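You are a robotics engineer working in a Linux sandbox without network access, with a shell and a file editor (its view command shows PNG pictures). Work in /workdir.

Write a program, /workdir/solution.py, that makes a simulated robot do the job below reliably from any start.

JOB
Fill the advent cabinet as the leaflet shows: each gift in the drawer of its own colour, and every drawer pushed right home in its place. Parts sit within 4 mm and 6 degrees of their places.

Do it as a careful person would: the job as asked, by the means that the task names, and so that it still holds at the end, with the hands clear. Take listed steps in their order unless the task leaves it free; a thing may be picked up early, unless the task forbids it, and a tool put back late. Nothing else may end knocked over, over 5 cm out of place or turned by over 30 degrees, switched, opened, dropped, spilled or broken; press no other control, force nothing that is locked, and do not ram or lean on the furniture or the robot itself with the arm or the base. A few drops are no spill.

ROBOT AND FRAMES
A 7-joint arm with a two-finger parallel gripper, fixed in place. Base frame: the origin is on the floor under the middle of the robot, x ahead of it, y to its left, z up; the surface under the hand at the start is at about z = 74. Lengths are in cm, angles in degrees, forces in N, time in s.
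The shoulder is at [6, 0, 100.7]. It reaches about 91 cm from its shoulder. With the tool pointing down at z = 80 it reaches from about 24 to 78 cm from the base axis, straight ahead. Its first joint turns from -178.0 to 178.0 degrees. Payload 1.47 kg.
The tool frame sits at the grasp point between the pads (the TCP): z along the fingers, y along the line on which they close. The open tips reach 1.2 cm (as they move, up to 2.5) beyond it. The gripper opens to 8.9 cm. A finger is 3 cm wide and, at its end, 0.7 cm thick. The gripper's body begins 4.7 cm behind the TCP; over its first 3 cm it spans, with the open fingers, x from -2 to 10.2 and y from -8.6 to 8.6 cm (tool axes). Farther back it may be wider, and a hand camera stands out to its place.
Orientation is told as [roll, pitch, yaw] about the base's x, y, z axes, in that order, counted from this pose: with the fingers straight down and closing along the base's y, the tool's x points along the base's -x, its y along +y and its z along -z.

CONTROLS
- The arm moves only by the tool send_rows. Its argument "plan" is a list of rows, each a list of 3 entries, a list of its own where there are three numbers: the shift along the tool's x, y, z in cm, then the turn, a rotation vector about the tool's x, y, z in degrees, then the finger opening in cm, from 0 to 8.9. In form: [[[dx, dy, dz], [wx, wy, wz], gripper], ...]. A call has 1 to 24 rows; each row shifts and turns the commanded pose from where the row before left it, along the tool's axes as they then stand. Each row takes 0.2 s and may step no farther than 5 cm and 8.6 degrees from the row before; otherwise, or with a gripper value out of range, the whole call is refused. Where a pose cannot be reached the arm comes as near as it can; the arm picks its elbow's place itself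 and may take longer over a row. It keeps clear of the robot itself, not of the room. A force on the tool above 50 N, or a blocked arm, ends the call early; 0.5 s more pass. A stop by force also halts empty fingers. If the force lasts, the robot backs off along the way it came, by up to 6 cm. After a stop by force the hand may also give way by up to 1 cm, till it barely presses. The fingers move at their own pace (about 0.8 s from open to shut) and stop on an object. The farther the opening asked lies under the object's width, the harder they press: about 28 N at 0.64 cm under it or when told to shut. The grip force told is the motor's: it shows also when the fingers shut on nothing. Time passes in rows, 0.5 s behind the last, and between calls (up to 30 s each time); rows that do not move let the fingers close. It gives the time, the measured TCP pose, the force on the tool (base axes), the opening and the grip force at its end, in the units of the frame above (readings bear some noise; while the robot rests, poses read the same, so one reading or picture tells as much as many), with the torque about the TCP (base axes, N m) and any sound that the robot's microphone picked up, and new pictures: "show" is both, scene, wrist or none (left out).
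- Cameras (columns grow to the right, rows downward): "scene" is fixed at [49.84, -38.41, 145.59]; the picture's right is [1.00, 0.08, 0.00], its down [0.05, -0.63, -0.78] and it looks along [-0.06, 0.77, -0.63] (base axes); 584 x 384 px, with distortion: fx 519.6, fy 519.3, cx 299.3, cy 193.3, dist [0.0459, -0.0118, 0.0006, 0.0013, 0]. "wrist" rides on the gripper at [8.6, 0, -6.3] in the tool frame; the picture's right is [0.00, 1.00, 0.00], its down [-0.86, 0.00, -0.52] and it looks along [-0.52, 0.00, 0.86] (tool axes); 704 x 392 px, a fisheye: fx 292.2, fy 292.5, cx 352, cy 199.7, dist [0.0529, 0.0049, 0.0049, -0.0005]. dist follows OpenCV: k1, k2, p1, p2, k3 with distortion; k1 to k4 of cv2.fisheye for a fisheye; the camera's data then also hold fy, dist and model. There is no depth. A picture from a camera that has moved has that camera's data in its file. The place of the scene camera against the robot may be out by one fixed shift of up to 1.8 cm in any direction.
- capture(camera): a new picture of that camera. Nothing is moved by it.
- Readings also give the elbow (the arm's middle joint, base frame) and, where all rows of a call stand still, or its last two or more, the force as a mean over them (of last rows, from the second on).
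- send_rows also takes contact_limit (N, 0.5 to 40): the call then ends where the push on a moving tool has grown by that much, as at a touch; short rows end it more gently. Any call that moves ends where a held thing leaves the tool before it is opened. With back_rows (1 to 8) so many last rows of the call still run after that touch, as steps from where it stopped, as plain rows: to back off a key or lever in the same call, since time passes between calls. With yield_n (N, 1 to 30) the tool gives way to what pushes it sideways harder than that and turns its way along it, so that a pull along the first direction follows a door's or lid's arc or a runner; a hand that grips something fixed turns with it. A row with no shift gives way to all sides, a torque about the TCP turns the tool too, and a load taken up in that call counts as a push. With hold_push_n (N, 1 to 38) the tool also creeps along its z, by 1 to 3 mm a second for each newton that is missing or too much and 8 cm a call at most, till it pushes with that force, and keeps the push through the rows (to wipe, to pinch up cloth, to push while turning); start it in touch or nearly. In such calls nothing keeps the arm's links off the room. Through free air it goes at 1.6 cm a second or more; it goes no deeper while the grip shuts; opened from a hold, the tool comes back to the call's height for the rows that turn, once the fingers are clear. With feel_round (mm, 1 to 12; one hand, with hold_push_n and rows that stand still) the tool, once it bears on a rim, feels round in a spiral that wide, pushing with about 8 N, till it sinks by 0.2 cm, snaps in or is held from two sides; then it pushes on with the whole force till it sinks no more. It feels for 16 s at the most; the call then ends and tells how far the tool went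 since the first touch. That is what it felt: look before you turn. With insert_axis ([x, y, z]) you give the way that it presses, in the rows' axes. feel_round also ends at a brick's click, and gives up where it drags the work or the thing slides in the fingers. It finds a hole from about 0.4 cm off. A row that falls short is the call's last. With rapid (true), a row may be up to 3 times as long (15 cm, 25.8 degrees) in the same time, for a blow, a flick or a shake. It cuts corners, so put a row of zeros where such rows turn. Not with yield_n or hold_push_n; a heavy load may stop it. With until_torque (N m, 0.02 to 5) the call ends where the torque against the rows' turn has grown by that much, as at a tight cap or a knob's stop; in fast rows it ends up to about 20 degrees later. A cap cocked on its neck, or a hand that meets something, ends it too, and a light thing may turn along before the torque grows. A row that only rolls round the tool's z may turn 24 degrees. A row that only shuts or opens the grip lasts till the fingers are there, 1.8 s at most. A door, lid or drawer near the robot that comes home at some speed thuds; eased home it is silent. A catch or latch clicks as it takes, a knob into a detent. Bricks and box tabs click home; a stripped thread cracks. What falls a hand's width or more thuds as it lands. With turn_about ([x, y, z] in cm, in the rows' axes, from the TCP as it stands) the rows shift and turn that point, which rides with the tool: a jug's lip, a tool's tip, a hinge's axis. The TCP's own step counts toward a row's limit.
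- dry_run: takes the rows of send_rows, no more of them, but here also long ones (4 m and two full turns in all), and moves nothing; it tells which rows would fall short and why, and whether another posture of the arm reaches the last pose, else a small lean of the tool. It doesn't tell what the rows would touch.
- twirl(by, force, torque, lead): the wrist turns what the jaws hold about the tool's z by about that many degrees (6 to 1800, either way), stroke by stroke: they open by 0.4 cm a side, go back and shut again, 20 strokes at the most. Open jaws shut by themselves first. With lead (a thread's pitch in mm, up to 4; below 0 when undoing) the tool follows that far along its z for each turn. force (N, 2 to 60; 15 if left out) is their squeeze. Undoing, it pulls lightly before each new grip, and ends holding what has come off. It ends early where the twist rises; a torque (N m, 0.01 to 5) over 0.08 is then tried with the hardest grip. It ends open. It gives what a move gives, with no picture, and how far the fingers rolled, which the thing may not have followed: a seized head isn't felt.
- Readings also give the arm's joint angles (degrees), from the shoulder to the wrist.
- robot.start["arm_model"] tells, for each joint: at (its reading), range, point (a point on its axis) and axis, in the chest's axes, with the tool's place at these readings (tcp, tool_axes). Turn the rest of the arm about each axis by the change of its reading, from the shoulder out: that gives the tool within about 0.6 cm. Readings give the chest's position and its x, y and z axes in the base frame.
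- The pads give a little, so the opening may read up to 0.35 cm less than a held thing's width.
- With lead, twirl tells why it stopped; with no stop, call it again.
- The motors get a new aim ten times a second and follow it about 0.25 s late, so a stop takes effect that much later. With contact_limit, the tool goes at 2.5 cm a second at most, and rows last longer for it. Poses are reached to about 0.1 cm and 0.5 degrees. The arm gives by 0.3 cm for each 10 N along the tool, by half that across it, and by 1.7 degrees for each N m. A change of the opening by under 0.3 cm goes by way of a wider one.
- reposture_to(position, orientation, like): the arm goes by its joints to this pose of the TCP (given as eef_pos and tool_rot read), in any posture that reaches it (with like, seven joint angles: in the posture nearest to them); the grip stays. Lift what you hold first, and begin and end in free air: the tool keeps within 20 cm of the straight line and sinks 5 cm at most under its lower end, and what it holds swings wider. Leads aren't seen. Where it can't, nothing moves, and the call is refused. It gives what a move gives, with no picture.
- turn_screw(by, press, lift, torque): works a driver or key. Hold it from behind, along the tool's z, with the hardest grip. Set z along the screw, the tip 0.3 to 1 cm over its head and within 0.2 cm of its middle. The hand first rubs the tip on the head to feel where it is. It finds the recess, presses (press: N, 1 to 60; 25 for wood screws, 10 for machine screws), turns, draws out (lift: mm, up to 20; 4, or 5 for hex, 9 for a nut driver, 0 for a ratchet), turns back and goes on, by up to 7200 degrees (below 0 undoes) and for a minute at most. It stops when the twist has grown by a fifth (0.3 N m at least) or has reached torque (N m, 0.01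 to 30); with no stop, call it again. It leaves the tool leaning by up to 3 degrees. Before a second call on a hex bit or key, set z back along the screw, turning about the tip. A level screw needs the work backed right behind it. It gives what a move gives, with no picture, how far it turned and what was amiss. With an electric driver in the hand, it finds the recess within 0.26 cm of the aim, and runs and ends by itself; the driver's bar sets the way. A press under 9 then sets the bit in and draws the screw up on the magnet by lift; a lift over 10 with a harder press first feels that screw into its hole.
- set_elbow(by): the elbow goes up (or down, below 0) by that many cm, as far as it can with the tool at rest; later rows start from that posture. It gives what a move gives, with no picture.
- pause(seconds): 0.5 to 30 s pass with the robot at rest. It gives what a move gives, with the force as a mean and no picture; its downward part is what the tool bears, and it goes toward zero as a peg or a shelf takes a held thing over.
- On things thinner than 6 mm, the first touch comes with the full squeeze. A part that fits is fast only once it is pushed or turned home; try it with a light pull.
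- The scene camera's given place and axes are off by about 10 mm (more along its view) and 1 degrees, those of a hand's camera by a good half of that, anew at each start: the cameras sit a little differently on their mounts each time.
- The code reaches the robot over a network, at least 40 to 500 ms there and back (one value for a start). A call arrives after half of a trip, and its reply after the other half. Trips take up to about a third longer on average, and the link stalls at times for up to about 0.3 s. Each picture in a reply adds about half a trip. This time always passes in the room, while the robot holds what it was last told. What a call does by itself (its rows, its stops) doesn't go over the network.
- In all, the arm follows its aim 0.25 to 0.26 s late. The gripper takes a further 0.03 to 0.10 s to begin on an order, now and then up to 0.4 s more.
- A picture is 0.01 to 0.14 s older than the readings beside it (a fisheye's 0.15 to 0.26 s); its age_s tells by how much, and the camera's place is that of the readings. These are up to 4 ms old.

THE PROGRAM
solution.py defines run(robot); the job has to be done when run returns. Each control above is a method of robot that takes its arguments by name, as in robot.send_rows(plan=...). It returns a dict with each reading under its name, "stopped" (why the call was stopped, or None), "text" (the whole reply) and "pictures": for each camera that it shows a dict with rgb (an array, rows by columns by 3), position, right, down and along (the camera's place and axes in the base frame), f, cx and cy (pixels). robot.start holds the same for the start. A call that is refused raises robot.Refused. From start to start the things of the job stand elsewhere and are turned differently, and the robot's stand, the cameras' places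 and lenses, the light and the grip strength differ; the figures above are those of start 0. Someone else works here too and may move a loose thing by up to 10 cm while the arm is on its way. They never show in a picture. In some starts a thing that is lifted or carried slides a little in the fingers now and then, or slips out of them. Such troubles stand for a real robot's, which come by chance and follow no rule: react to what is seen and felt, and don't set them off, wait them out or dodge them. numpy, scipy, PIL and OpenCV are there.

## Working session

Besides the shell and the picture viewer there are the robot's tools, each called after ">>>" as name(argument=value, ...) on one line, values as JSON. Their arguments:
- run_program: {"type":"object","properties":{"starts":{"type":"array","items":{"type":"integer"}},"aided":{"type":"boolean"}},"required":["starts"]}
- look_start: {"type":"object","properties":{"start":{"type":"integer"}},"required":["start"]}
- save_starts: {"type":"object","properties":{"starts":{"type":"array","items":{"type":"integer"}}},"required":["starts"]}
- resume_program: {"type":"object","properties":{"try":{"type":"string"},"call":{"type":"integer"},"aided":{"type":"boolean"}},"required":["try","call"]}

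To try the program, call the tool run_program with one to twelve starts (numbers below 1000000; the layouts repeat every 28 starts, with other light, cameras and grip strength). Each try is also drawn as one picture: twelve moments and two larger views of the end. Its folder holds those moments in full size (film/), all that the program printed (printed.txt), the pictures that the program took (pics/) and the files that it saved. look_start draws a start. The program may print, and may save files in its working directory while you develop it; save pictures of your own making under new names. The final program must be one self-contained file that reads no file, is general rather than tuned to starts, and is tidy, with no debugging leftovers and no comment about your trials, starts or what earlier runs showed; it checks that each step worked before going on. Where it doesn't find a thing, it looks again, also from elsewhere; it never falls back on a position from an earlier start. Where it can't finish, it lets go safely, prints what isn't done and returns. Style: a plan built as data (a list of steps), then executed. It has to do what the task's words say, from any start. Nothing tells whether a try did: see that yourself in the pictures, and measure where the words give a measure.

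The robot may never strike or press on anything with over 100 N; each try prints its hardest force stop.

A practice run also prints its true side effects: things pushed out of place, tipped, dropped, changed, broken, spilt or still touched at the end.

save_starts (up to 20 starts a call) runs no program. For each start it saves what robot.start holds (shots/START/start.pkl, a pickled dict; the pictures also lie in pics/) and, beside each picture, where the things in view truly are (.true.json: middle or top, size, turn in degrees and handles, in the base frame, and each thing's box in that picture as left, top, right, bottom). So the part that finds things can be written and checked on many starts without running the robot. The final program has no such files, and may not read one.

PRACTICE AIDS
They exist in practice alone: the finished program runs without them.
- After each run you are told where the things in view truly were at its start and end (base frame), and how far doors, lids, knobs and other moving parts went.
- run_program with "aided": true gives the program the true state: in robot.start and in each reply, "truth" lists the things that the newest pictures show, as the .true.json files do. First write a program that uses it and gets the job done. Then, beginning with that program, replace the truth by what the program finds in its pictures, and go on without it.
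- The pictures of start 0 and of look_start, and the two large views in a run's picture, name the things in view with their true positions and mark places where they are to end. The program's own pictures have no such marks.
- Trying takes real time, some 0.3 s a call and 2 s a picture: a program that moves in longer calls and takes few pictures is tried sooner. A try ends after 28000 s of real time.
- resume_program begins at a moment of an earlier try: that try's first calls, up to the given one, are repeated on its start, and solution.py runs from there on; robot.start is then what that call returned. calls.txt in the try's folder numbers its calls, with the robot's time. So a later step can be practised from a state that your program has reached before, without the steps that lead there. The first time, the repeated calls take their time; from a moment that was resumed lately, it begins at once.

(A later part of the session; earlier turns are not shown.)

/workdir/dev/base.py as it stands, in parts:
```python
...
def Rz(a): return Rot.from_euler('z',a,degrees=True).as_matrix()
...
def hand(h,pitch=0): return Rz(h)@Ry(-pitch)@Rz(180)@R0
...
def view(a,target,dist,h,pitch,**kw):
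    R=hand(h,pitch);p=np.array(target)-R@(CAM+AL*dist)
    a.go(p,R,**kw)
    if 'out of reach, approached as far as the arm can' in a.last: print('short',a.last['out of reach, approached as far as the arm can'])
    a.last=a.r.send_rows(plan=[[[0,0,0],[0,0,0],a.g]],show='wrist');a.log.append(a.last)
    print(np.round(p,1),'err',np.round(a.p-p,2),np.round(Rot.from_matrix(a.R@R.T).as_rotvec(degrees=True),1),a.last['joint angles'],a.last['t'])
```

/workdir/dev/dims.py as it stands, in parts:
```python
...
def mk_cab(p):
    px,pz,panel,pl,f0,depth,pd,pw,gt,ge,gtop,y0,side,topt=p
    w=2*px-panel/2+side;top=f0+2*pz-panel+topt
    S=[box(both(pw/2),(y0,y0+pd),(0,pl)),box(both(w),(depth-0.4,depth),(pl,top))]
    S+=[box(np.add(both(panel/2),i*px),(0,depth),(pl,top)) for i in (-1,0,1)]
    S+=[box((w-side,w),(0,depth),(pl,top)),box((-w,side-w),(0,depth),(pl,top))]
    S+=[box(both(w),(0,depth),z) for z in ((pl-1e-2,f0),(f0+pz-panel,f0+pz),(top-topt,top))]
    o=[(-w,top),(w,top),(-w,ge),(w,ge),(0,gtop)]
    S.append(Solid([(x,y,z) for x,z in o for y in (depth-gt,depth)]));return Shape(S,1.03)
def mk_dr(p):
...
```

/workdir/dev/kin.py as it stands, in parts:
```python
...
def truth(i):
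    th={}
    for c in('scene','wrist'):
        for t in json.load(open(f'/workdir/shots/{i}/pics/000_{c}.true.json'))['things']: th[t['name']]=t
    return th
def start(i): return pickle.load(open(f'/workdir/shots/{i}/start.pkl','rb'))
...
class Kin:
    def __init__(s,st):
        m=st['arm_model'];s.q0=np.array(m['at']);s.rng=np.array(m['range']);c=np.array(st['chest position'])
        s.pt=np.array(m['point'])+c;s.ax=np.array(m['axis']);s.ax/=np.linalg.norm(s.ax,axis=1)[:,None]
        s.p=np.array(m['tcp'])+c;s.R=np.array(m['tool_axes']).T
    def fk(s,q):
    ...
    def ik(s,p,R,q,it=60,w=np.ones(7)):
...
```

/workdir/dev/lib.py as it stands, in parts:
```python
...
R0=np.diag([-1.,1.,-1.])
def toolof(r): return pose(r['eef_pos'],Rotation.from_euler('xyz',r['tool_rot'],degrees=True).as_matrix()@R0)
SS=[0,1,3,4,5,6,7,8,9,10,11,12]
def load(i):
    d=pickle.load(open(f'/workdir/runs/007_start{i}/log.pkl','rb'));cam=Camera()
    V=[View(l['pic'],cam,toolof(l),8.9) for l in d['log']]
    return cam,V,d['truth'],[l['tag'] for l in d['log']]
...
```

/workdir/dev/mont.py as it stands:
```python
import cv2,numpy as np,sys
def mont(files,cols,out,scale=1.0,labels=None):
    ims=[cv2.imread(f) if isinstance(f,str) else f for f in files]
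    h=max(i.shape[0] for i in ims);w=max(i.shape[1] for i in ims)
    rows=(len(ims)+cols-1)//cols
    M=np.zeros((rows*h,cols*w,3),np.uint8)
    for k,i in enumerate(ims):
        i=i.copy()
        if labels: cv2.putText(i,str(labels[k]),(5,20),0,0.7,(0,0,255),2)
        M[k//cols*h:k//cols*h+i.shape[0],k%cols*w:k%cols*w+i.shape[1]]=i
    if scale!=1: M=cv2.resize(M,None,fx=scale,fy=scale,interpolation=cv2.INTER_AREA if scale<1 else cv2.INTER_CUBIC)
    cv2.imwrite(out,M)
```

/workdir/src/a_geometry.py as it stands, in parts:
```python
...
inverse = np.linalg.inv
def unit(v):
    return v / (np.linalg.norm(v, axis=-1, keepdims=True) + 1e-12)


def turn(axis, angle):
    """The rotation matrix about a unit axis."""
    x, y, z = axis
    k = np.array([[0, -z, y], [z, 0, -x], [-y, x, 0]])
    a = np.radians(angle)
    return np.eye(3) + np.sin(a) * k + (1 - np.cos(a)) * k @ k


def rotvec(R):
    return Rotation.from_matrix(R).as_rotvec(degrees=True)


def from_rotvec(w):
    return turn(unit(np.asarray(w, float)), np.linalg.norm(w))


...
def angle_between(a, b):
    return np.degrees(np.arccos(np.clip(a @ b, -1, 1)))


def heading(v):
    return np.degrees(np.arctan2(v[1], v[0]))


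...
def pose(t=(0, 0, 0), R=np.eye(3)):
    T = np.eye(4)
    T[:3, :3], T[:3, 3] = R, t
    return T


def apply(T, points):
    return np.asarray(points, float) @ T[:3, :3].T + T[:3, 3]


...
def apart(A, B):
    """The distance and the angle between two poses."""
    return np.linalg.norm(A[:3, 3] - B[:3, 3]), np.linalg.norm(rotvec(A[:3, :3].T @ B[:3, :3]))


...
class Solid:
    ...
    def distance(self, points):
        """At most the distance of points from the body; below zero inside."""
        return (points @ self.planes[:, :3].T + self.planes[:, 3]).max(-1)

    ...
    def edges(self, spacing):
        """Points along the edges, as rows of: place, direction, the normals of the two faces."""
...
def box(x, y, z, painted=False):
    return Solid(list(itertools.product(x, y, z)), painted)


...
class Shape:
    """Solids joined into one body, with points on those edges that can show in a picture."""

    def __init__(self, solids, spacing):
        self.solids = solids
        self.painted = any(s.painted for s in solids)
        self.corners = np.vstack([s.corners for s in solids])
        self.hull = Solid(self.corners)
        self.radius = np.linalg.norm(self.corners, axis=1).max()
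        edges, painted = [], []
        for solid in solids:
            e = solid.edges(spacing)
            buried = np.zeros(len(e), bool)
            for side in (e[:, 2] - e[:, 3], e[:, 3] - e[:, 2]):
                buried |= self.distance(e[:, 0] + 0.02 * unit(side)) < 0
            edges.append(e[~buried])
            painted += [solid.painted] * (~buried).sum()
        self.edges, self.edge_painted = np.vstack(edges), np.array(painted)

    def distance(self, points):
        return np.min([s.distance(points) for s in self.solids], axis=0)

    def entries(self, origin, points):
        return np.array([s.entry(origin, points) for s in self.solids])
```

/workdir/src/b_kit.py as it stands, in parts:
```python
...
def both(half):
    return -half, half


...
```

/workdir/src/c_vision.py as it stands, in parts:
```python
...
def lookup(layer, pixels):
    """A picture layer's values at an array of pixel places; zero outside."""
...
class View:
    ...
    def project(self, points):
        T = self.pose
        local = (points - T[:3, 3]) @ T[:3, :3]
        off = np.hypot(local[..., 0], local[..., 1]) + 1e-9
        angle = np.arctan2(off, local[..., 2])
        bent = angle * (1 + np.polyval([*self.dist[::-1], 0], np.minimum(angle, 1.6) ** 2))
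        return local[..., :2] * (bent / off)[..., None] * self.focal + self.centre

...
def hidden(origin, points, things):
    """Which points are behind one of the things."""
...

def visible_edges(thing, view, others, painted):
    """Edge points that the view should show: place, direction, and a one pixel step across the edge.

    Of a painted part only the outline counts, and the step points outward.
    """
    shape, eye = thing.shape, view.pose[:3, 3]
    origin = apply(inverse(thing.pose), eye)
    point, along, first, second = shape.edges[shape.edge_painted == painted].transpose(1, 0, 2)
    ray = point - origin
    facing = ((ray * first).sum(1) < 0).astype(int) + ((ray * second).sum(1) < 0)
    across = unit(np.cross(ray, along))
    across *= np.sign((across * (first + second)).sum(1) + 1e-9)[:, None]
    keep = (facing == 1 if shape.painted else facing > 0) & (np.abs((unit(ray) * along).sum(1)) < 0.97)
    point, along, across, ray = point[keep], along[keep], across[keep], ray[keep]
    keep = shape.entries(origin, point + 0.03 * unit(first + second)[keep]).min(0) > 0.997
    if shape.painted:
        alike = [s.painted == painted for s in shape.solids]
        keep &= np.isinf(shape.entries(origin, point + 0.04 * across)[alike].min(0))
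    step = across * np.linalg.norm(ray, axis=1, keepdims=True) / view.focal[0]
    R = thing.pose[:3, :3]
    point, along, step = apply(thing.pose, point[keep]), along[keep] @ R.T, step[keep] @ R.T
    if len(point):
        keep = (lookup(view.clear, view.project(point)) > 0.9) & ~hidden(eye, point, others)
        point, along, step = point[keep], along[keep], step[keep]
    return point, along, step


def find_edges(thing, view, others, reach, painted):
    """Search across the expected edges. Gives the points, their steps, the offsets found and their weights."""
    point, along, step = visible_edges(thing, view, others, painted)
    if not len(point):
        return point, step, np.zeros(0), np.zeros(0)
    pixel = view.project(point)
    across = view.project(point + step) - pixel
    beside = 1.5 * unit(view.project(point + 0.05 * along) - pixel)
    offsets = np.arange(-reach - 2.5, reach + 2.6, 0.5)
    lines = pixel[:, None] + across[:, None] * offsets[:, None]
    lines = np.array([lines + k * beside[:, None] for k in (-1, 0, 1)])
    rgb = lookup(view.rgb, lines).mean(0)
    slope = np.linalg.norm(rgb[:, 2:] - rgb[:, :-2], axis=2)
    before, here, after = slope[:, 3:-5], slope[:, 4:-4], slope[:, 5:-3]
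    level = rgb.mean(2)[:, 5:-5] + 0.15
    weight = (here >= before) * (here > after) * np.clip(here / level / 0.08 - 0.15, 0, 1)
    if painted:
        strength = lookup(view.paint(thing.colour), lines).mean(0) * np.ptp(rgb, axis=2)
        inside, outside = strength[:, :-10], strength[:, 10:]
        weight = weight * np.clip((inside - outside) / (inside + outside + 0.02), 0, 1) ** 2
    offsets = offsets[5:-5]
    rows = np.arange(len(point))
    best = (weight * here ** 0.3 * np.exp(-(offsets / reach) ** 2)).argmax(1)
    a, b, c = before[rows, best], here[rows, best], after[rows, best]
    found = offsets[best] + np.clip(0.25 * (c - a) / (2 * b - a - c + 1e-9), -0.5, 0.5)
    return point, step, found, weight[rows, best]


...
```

View /workdir/dev/t.png

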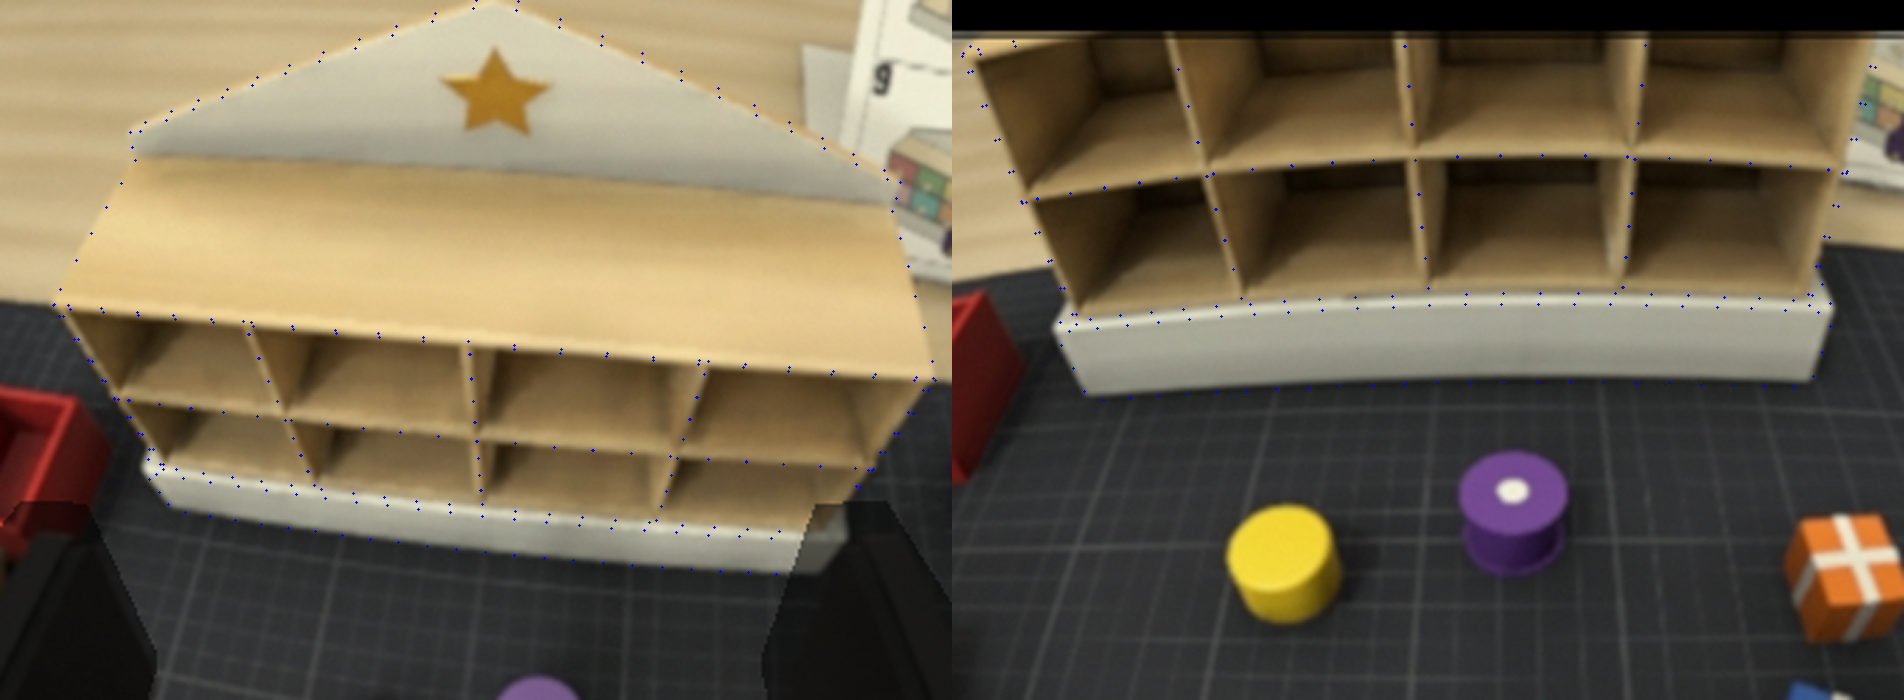

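```bash
cd /workdir; python3 - <<'E'
import re
def sub(f,a,b,n=1):
    s=open(f).read();assert a in s,(f,a);open(f,'w').write(s.replace(a,b) if n==0 else s.replace(a,b,n))
sub('src/a_geometry.py','''    """Solids joined into one body, with points on those edges that can show in a picture."""

    def __init__(self, solids, spacing):
        self.solids = solids
''','''    """Solids joined into one body, with points on those edges that can show in a picture.

    Edges within the solid called recess border on hollows, which look darker than their frame.
    """

    def __init__(self, solids, spacing, recess=None):
        self.solids = solids
''')
sub('src/a_geometry.py','''np.vstack(edges), np.array(painted)
''','''np.vstack(edges), np.array(painted)
        self.edge_recessed = recess.distance(self.edges[:, 0]) < 0 if recess else np.zeros(len(painted), bool)
''')
s=open('src/c_vision.py').read()
a=s.index('def visible_edges');b=s.index('    if not len(point):\n        return point, step')
s=s[:a]+'''def visible_edges(thing, view, others, painted):
    """The edge points that a view should show: place, direction, a one pixel step outward, and if recessed.

    Of a coloured part, and of a recess, only the outline counts.
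    """
    shape, eye = thing.shape, view.pose[:3, 3]
    origin = apply(inverse(thing.pose), eye)
    point, along, first, second = shape.edges.transpose(1, 0, 2)
    ray = point - origin
    facing = ((ray * first).sum(1) < 0).astype(int) + ((ray * second).sum(1) < 0)
    across = unit(np.cross(ray, along))
    across *= np.sign((across * (first + second)).sum(1) + 1e-9)[:, None]
    keep = np.flatnonzero(np.where(shape.painted | shape.edge_recessed, facing == 1, facing > 0)
                          & (shape.edge_painted == painted) & (np.abs((unit(ray) * along).sum(1)) < 0.97))
    keep = keep[shape.entries(origin, (point + 0.02 * (first + second))[keep]).min(0) > 0.997]
    if shape.painted:
        alike = [s.painted == painted for s in shape.solids]
        keep = keep[np.isinf(shape.entries(origin, (point + 0.04 * across)[keep])[alike].min(0))]
    point = apply(thing.pose, point)
    if len(keep):
        keep = keep[lookup(view.clear, view.project(point[keep])) > 0.9]
        keep = keep[~hidden(eye, point[keep], others)]
    step = across * np.linalg.norm(ray, axis=1, keepdims=True) / view.focal[0]
    R = thing.pose[:3, :3]
    return point[keep], along[keep] @ R.T, step[keep] @ R.T, shape.edge_recessed[keep]


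def find_edges(thing, view, others, reach, painted):
    """Search across the expected edges. Gives the points, their steps, the offsets found and their weights."""
    point, along, step, recessed = visible_edges(thing, view, others, painted)
'''+s[b:]
s=s.replace('''    level = rgb.mean(2)[:, 5:-5] + 0.15
    weight = (here >= before) * (here > after) * np.clip(here / level / 0.08 - 0.15, 0, 1)
''','''    grey = rgb.mean(2)
    weight = (here >= before) * (here > after) * np.clip(here / (grey[:, 5:-5] + 0.15) / 0.08 - 0.15, 0, 1)
    weight[recessed] *= (grey[:, 4:-6] > grey[:, 6:-4])[recessed]
''')
open('src/c_vision.py','w').write(s)
sub('dev/dims.py','return Shape(S,1.03)','return Shape(S,1.03,box(both(w-side/2),(-.05,1),(f0-.1,top-topt/2)))')
E
cd dev; python3 - <<'E'
import pickle,numpy as np
P=pickle.load(open('P.pkl','rb'));P['cab']=np.array([5.4,4.2,0.3,3.0,3.3,6.1,7.9,23.4,.45,12.7,17.1,-0.2,.3,.3]);pickle.dump(P,open('P.pkl','wb'))
E
python3 dims.py "[4,3,2,2,2,2]" | tail -7
```

```text
2 0.27 [ 5.34  4.25  0.27  2.96  3.48  6.09  7.79 23.37  0.4  12.65 17.08 -0.15  0.37  0.12] [4.81 5.56 3.56 0.11 0.41 0.26 0.  ] [60.99 29.79]
2 0.27 [ 5.34  4.25  0.27  2.96  3.48  6.09  7.79 23.37  0.4  12.65 17.08 -0.15  0.37  0.12] [4.8  5.56 3.56 0.11 0.41 0.26 0.  ] [60.99 29.79]
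cam [ 0.68 -0.3   1.21] [-0.13  0.04  0.48] dr [ 0.04 -0.17  0.  ] [0.03 0.04 0.  ] cab [(array([0.14, 0.12]), np.float64(0.04)), (array([-0.21, -0.13]), np.float64(-0.02))]
cam [-0.6  -0.64  0.88] [-0.7   0.44 -0.  ] dr [-0.07  0.14  0.  ] [0.02 0.03 0.  ] cab [(array([0.15, 0.16]), np.float64(-0.3))]
cam [ 0.29 -0.35  0.43] [-0.18 -0.27  0.79] dr [ 0.03 -0.15  0.  ] [0.05 0.03 0.  ] cab [(array([0.07, 0.06]), np.float64(-0.34))]
cam [-0.09 -0.02 -0.31] [-0.89  0.03 -0.17] dr [0.05 0.13 0.  ] [0.03 0.05 0.  ] cab [(array([-0.06,  0.3 ]), np.float64(0.01))]
cam [ 0.56 -0.42  1.22] [-0.16  0.52 -0.04] dr [ 0.04 -0.04  0.  ] [0.02 0.03 0.  ] cab [(array([0.05, 0.23]), np.float64(-0.0))]
```

```bash
cd /workdir/dev; python3 - <<'E'
from kin import *
k=Kin(start(0))
for pitch in (30,35,40,45):
  for z in (77.7,85):
    out=[]
    for r in (40,45,50,55,60,65,70):
        q,e=k.ik(np.array([6+r,0,z]),hand(0,pitch),[0,30,0,90,0,60,0]);out.append('%d/%d'%(q[3],q[5]))
    print(pitch,z,'J4/J6',out)
# positions of things in the board frame
E
python3 - <<'E'
import sys;sys.path.insert(0,'/workdir/dev')
from kin import *
# canonical cabinet: board centre is 9.9 cm in front of the cabinet's middle
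for i in (2,4,9,10,12,13,14,15,17,18,19,21,25,26,27):
    c=truth(i)['advent cabinet'];R=Rz(c['yaw']);f=np.array(c['centre'])+R@[0,-3.8,0]-[6,0,0]
    print(i,'front r',np.hypot(*f[:2]).round(),'dh',round(c['yaw']+90-np.degrees(np.arctan2(f[1],f[0]))),end='; ')
E
```

```text
30 77.7 J4/J6 ['164/-24', '155/-20', '145/-15', '135/-10', '124/-5', '111/0', '98/6']
30 85 J4/J6 ['166/-5', '156/-4', '146/-2', '135/0', '124/4', '112/9', '99/14']
35 77.7 J4/J6 ['166/-35', '157/-30', '147/-24', '137/-19', '126/-13', '115/-8', '102/-1']
35 85 J4/J6 ['168/-15', '159/-14', '149/-11', '139/-8', '128/-4', '116/0', '103/6']
40 77.7 J4/J6 ['167/-46', '158/-40', '149/-34', '139/-28', '128/-22', '117/-16', '104/-10']
40 85 J4/J6 ['171/-26', '161/-24', '151/-20', '141/-17', '130/-12', '119/-8', '106/-2']
45 77.7 J4/J6 ['167/-58', '159/-50', '150/-43', '140/-37', '130/-31', '118/-25', '106/-18']
45 85 J4/J6 ['172/-37', '163/-34', '153/-30', '143/-26', '133/-21', '121/-16', '109/-11']
2 front r 57.0 dh -11; 4 front r 58.0 dh 29; 9 front r 53.0 dh 15; 10 front r 57.0 dh 9; 12 front r 57.0 dh 25; 13 front r 64.0 dh -20; 14 front r 59.0 dh -16; 15 front r 64.0 dh -15; 17 front r 64.0 dh -15; 18 front r 58.0 dh -27; 19 front r 54.0 dh -17; 21 front r 57.0 dh 28; 25 front r 57.0 dh -11; 26 front r 56.0 dh -22; 27 front r 62.0 dh -10; 
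```

```bash
cd /workdir; cat > src/e_arm.py <<'E'
# ---------------------------------------------------------------- the arm

REST_AXES = np.diag([-1.0, 1.0, -1.0])


def hand(towards, pitch=0.0):
    """Tool axes with the camera on the side of this heading, and the fingers tipped that way by pitch."""
    return turn(Z, towards) @ turn(Y, -pitch) @ np.diag([1.0, -1.0, -1.0])


class Kinematics:
    """The arm's model. Postures are planned with the elbow upright (third joint at zero)."""

    PLANNED = [0, 1, 3, 4, 5, 6]

    def __init__(self, start):
        model, chest = start["arm_model"], np.array(start["chest position"])
        self.zero = np.array(model["at"])
        self.points, self.axes = np.array(model["point"]) + chest, unit(np.array(model["axis"]))
        self.tool = pose(np.array(model["tcp"]) + chest, np.array(model["tool_axes"]).T)
        self.shoulder = self.points[0]
        self.low, self.high = (np.array(model["range"]) + [10, -10]).T
        self.low[3], self.high[3], self.low[4], self.high[4] = 31, 161, -125, 125

    def forward(self, joints):
        """The tool's pose, and a point on each joint's axis with its direction."""
        R, t = np.eye(3), np.zeros(3)
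        points, axes = np.empty((7, 3)), np.empty((7, 3))
        for i in range(7):
            points[i], axes[i] = R @ self.points[i] + t, R @ self.axes[i]
            R = R @ turn(self.axes[i], joints[i] - self.zero[i])
            t = points[i] - R @ self.points[i]
        return pose(t, R) @ self.tool, points, axes

    def polar(self, point):
        """The distance and the bearing of a point from the shoulder, seen from above."""
        offset = point[:2] - self.shoulder[:2]
        return np.linalg.norm(offset), heading(offset)

    def cartesian(self, radius, bearing, z):
        return turn(Z, bearing) @ X * radius + [*self.shoulder[:2], z]

    def solve(self, T, seed):
        """The posture near the seed that reaches a pose with room to spare, or None."""
        joints = np.array(seed, float)
        joints[2] = 0
        for _ in range(25):
            now, points, axes = self.forward(joints)
            turn_left = 0.5 * np.cross(now[:3, :3].T, T[:3, :3].T).sum(0)
            error = np.r_[(T[:3, 3] - now[:3, 3]) / 30, turn_left]
            if np.abs(error).max() < 1e-3:
                fits = (joints >= self.low).all() and (joints <= self.high).all() and apart(now, T)[1] < 1
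                return joints if fits else None
            J = np.vstack([np.cross(axes, now[:3, 3] - points).T / 30, axes.T])[:, self.PLANNED]
            step = J.T @ np.linalg.solve(J @ J.T + 1e-4 * np.eye(6), error)
            joints[self.PLANNED] += np.degrees(step) * min(1, 0.6 / np.abs(step).max())
        return None

    def posture(self, T):
        """A posture for a pose, with the wrist bent clearly one way or the other; or None."""
        wrist = apply(T, (0, 0, -24.7))
        if np.linalg.norm(wrist - self.shoulder) > 73:
            return None
        radius, bearing = self.polar(wrist)
        shoulder, elbow = np.interp(radius, [20, 50, 72], [-30, 20, 65]), np.interp(radius, [20, 50, 72], [155, 105, 45])
        bend = turn(Y, shoulder + elbow).T @ turn(Z, bearing).T @ T[:3, :3]
        options = []
        for sign in (1, -1):
            roll = heading(sign * bend[:2, 2])
            flex = sign * angle_between(bend[:, 2], Z)
            spin = heading((turn(Y, flex).T @ turn(Z, roll).T @ bend @ -X))
            if abs(roll) < 140:
                options.append(self.solve(T, [bearing, shoulder, 0, elbow, roll, flex, spin]))
        options = [q for q in options if q is not None and abs(q[5]) > 8]
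        return min(options, key=lambda q: abs(q[4]), default=None)

    def track(self, poses, joints):
        """The postures along a way, or None if the arm would have to jump or to straighten its wrist."""
        postures = []
        for T in poses:
            following = self.solve(T, joints)
            if following is None or np.abs(following - joints).max() > 35 or following[5] * np.sign(joints[5]) < 6:
                return None
            joints = following
            postures.append(joints)
        return postures


def line(A, B, step=2.0, step_angle=8.0):
    """Poses on the straight way from A (left out) to B."""
    distance, angle = apart(A, B)
    n = int(max(distance / step, angle / step_angle)) + 1
    w = rotvec(A[:3, :3].T @ B[:3, :3])
    return [pose(A[:3, 3] + (B[:3, 3] - A[:3, 3]) * k / n, A[:3, :3] @ from_rotvec(w * k / n))
            for k in range(1, n + 1)]


class Arm:
    """Sends moves to the robot and keeps its last readings."""

    def __init__(self, robot):
        self.robot, self.reading = robot, robot.start
        self.grip = WIDE_OPEN

    @property
    def tool(self):
        turned = Rotation.from_euler("xyz", self.reading["tool_rot"], degrees=True).as_matrix()
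        return pose(self.reading["eef_pos"], turned @ REST_AXES)

    @property
    def joints(self):
        return np.array(self.reading["joint angles"], float)

    @property
    def opening(self):
        return self.reading["opening"]

    def send(self, rows, **options):
        """Gives True if all rows ran."""
        for first in range(0, len(rows), 24):
            self.reading = self.robot.send_rows(plan=rows[first:first + 24], **options)
            if self.reading["stopped"] or any(key.startswith("out of reach") for key in self.reading):
                return False
        return True

    def rest(self, rows=1, **options):
        return self.send([[[0, 0, 0], [0, 0, 0], self.grip]] * rows, **options)

    def set_grip(self, opening):
        self.grip = float(np.clip(opening, 0, WIDE_OPEN))
        self.rest(2)

    def follow(self, poses, pace=4.0, **options):
        """Go through the poses, at most pace cm in a row."""
        rows, now = [], self.tool
        for target in poses:
            for T in line(now, target, pace, 8.4):
                step = inverse(now) @ T
                rows.append([step[:3, 3].tolist(), rotvec(step[:3, :3]).tolist(), self.grip])
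                now = T
        return self.send(rows, **options)

    def settle(self, T):
        """Take out what is left of the error at a pose."""
        for _ in range(3):
            distance, angle = apart(self.tool, T)
            if distance < 0.04 and angle < 0.3:
                break
            self.follow([T], 0.5)

    def swing(self, T, joints):
        """Go to a pose by the joints. Gives True if the arm got there."""
        angles = Rotation.from_matrix(T[:3, :3] @ REST_AXES).as_euler("xyz", degrees=True)
        try:
            self.reading = self.robot.reposture_to(position=T[:3, 3].tolist(), orientation=angles.tolist(),
                                                   like=[float(q) for q in joints])
        except self.robot.Refused:
            return False
        return not self.reading["stopped"]


E
cd dev; cat > t1.py <<'E'
from lib import *
st=pickle.load(open('../shots/0/start.pkl','rb'));k=Kinematics(st)
print(k.forward(np.zeros(7))[2])
rng=np.random.default_rng(0);ok=0;n=0;t0=time.time()
for i in range(400):
    q=np.array([rng.uniform(-20,100),rng.uniform(-20,70),0,rng.uniform(40,155),rng.uniform(-90,90),rng.uniform(-50,100),rng.uniform(-160,160)])
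    T=k.forward(q)[0]
    if T[2,2]>-0.5 or abs(q[5])<10 or T[2,3]<74 or T[2,3]>115:continue
    s=k.posture(T);n+=1;ok+=s is not None
    if s is None:print(q)
print(ok,n,(time.time()-t0)/n)
E
python3 t1.py
```

```text
[[ 0.  0.  1.]
 [-0.  1.  0.]
 [-0. -0.  1.]
 [-0.  1.  0.]
 [ 0. -0.  1.]
 [-0.  1.  0.]
 [ 0. -0.  1.]]
[  89.09   16.31    0.    134.34   71.17  -16.05 -149.58]
[ 69.06  27.82   0.   134.26  11.63 -31.59  45.41]
[  79.67   15.75    0.    139.53   43.93  -19.86 -132.86]
[ 70.94  28.24   0.   117.37  37.56 -19.11 136.52]
[ 50.28  16.18   0.   142.68   9.14 -36.64 120.11]
82 87 0.009366989135742188
```

```bash
cd /workdir && ls -la . src dev && wc -l src/*.py && cat src/a_geometry.py
```

```text
.:
total 44
drwxr-xr-x  8 agent agent 4096 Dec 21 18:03 .
drwxr-xr-x 22 root  root  4096 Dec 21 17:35 ..
drwxr-xr-x  2 agent agent 4096 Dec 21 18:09 dev
drwxr-xr-x  2 agent agent 4096 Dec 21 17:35 pics
drwxr-xr-x 18 agent agent 4096 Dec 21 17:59 runs
drwxr-xr-x 30 agent agent 4096 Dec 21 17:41 shots
-rw-r--r--  1 agent agent 6490 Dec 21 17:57 solution.py
drwxr-xr-x  2 agent agent 4096 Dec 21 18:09 src
drwxr-xr-x  3 agent agent 4096 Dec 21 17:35 start0

dev:
total 18324
drwxr-xr-x 2 agent agent    4096 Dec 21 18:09 .
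drwxr-xr-x 8 agent agent    4096 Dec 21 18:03 ..
-rw-r--r-- 1 agent agent     446 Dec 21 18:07 P.pkl
-rw-r--r-- 1 agent agent    3416 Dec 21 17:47 base.py
-rw-r--r-- 1 agent agent     368 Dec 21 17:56 cal2.npy
-rw-r--r-- 1 agent agent     278 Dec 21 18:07 cal2.pkl
-rw-r--r-- 1 agent agent    1251 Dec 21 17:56 col1.py
-rw-r--r-- 1 agent agent     151 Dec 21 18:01 data.py
-rw-r--r-- 1 agent agent    4632 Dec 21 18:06 dims.py
-rw-r--r-- 1 agent agent    1753 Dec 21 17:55 fit1.py
-rw-r--r-- 1 agent agent     699 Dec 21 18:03 fit2.py
-rw-r--r-- 1 agent agent     550 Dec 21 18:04 fit3.py
-rw-r--r-- 1 agent agent    2388 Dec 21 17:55 geo.py
-rw-r--r-- 1 agent agent    1472 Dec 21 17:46 kin.py
-rw-r--r-- 1 agent agent    2149 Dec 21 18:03 lib.py
-rw-r--r-- 1 agent agent     621 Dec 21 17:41 mont.py
-rw-r--r-- 1 agent agent 3076869 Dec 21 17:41 sc0.png
-rw-r--r-- 1 agent agent 3084496 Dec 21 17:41 sc1.png
-rw-r--r-- 1 agent agent 3076258 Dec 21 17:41 sc2.png
-rw-r--r-- 1 agent agent 1090054 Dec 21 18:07 t.png
-rw-r--r-- 1 agent agent     528 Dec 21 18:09 t1.py
-rw-r--r-- 1 agent agent 2787226 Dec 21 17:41 wr0.png
-rw-r--r-- 1 agent agent 2763673 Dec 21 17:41 wr1.png
-rw-r--r-- 1 agent agent 2790679 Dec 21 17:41 wr2.png

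src:
total 44
drwxr-xr-x 2 agent agent  4096 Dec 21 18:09 .
drwxr-xr-x 8 agent agent  4096 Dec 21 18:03 ..
-rw-r--r-- 1 agent agent  5126 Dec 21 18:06 a_geometry.py
-rw-r--r-- 1 agent agent   851 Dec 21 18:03 b2_hand.py
-rw-r--r-- 1 agent agent  3310 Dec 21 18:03 b_kit.py
-rw-r--r-- 1 agent agent 10217 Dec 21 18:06 c_vision.py
-rw-r--r-- 1 agent agent  6887 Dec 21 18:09 e_arm.py
  149 src/a_geometry.py
   21 src/b2_hand.py
   79 src/b_kit.py
  207 src/c_vision.py
  161 src/e_arm.py
  617 total
"""Fill the advent cabinet: each gift into the drawer of its colour, each drawer home in its cell.

Lengths are in cm and angles in degrees. Poses are 4 x 4 matrices in the base frame.
"""
import itertools
from dataclasses import dataclass

import cv2
import numpy as np
from scipy.spatial import ConvexHull
from scipy.spatial.transform import Rotation

# ---------------------------------------------------------------- poses

X, Y, Z = np.eye(3)
inverse = np.linalg.inv


def unit(v):
    return v / (np.linalg.norm(v, axis=-1, keepdims=True) + 1e-12)


def turn(axis, angle):
    """The rotation matrix about a unit axis."""
    x, y, z = axis
    k = np.array([[0, -z, y], [z, 0, -x], [-y, x, 0]])
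    a = np.radians(angle)
    return np.eye(3) + np.sin(a) * k + (1 - np.cos(a)) * k @ k


def rotvec(R):
    return Rotation.from_matrix(R).as_rotvec(degrees=True)


def from_rotvec(w):
    return turn(unit(np.asarray(w, float)), np.linalg.norm(w))


def align(a, b):
    """The least rotation that takes the unit vector a to b."""
    return turn(unit(np.cross(a, b)), angle_between(a, b))


def angle_between(a, b):
    return np.degrees(np.arccos(np.clip(a @ b, -1, 1)))


def heading(v):
    return np.degrees(np.arctan2(v[1], v[0]))


def wrap(angle):
    return (angle + 180) % 360 - 180


def pose(t=(0, 0, 0), R=np.eye(3)):
    T = np.eye(4)
    T[:3, :3], T[:3, 3] = R, t
    return T


def apply(T, points):
    return np.asarray(points, float) @ T[:3, :3].T + T[:3, 3]


def shifted(T, by):
    return pose(T[:3, 3] + by, T[:3, :3])


def apart(A, B):
    """The distance and the angle between two poses."""
    return np.linalg.norm(A[:3, 3] - B[:3, 3]), np.linalg.norm(rotvec(A[:3, :3].T @ B[:3, :3]))


# ---------------------------------------------------------------- shapes

class Solid:
    """A convex body. A painted one has the colour of the part that it belongs to."""

    def __init__(self, corners, painted=False):
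        self.corners, self.painted = np.array(corners, float), painted
        planes = ConvexHull(self.corners).equations
        self.planes = planes[np.unique(planes.round(4) + 0.0, axis=0, return_index=True)[1]]

    def distance(self, points):
        """At most the distance of points from the body; below zero inside."""
        return (points @ self.planes[:, :3].T + self.planes[:, 3]).max(-1)

    def entry(self, origin, points):
        """The fraction of the way from origin to each point at which the ray enters; inf if never."""
        slope = (points - origin) @ self.planes[:, :3].T + 1e-12
        at = -(self.planes[:, :3] @ origin + self.planes[:, 3]) / slope
        enter = np.where(slope < 0, at, -np.inf).max(1)
        leave = np.where(slope > 0, at, np.inf).min(1)
        return np.where((enter < leave) & (leave > 0), enter, np.inf)

    def edges(self, spacing):
        """Points along the edges, as rows of: place, direction, the normals of the two faces."""
        on = np.abs(self.corners @ self.planes[:, :3].T + self.planes[:, 3]) < 1e-4
        rows = []
        for i, j in itertools.combinations(range(len(self.planes)), 2):
            ends = self.corners[on[:, i] & on[:, j]]
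            if len(ends) == 2:
                along = ends[1] - ends[0]
                n = max(1, round(np.linalg.norm(along) / spacing))
                rows += [[ends[0] + along * (k + 0.5) / n, unit(along), self.planes[i, :3], self.planes[j, :3]]
                         for k in range(n)]
        return np.array(rows)


def box(x, y, z, painted=False):
    return Solid(list(itertools.product(x, y, z)), painted)


def cylinder(diameter, span, painted=False, axis=Z, centre=(0, 0, 0)):
    ring = [turn(Z, a) @ X * diameter * 0.505 for a in np.arange(0, 360, 22.5)]
    return Solid([align(Z, axis) @ (p + Z * h) + centre for p in ring for h in span], painted)


class Shape:
    """Solids joined into one body, with points on those edges that can show in a picture.

    Edges within the solid called recess border on hollows, which look darker than their frame.
    """

    def __init__(self, solids, spacing, recess=None):
        self.solids = solids
        self.painted = any(s.painted for s in solids)
        self.corners = np.vstack([s.corners for s in solids])
        self.hull = Solid(self.corners)
        self.radius = np.linalg.norm(self.corners, axis=1).max()
        edges, painted = [], []
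        for solid in solids:
            e = solid.edges(spacing)
            buried = np.zeros(len(e), bool)
            for side in (e[:, 2] - e[:, 3], e[:, 3] - e[:, 2]):
                buried |= self.distance(e[:, 0] + 0.02 * unit(side)) < 0
            edges.append(e[~buried])
            painted += [solid.painted] * (~buried).sum()
        self.edges, self.edge_painted = np.vstack(edges), np.array(painted)
        self.edge_recessed = recess.distance(self.edges[:, 0]) < 0 if recess else np.zeros(len(painted), bool)

    def distance(self, points):
        return np.min([s.distance(points) for s in self.solids], axis=0)

    def entries(self, origin, points):
        return np.array([s.entry(origin, points) for s in self.solids])
```

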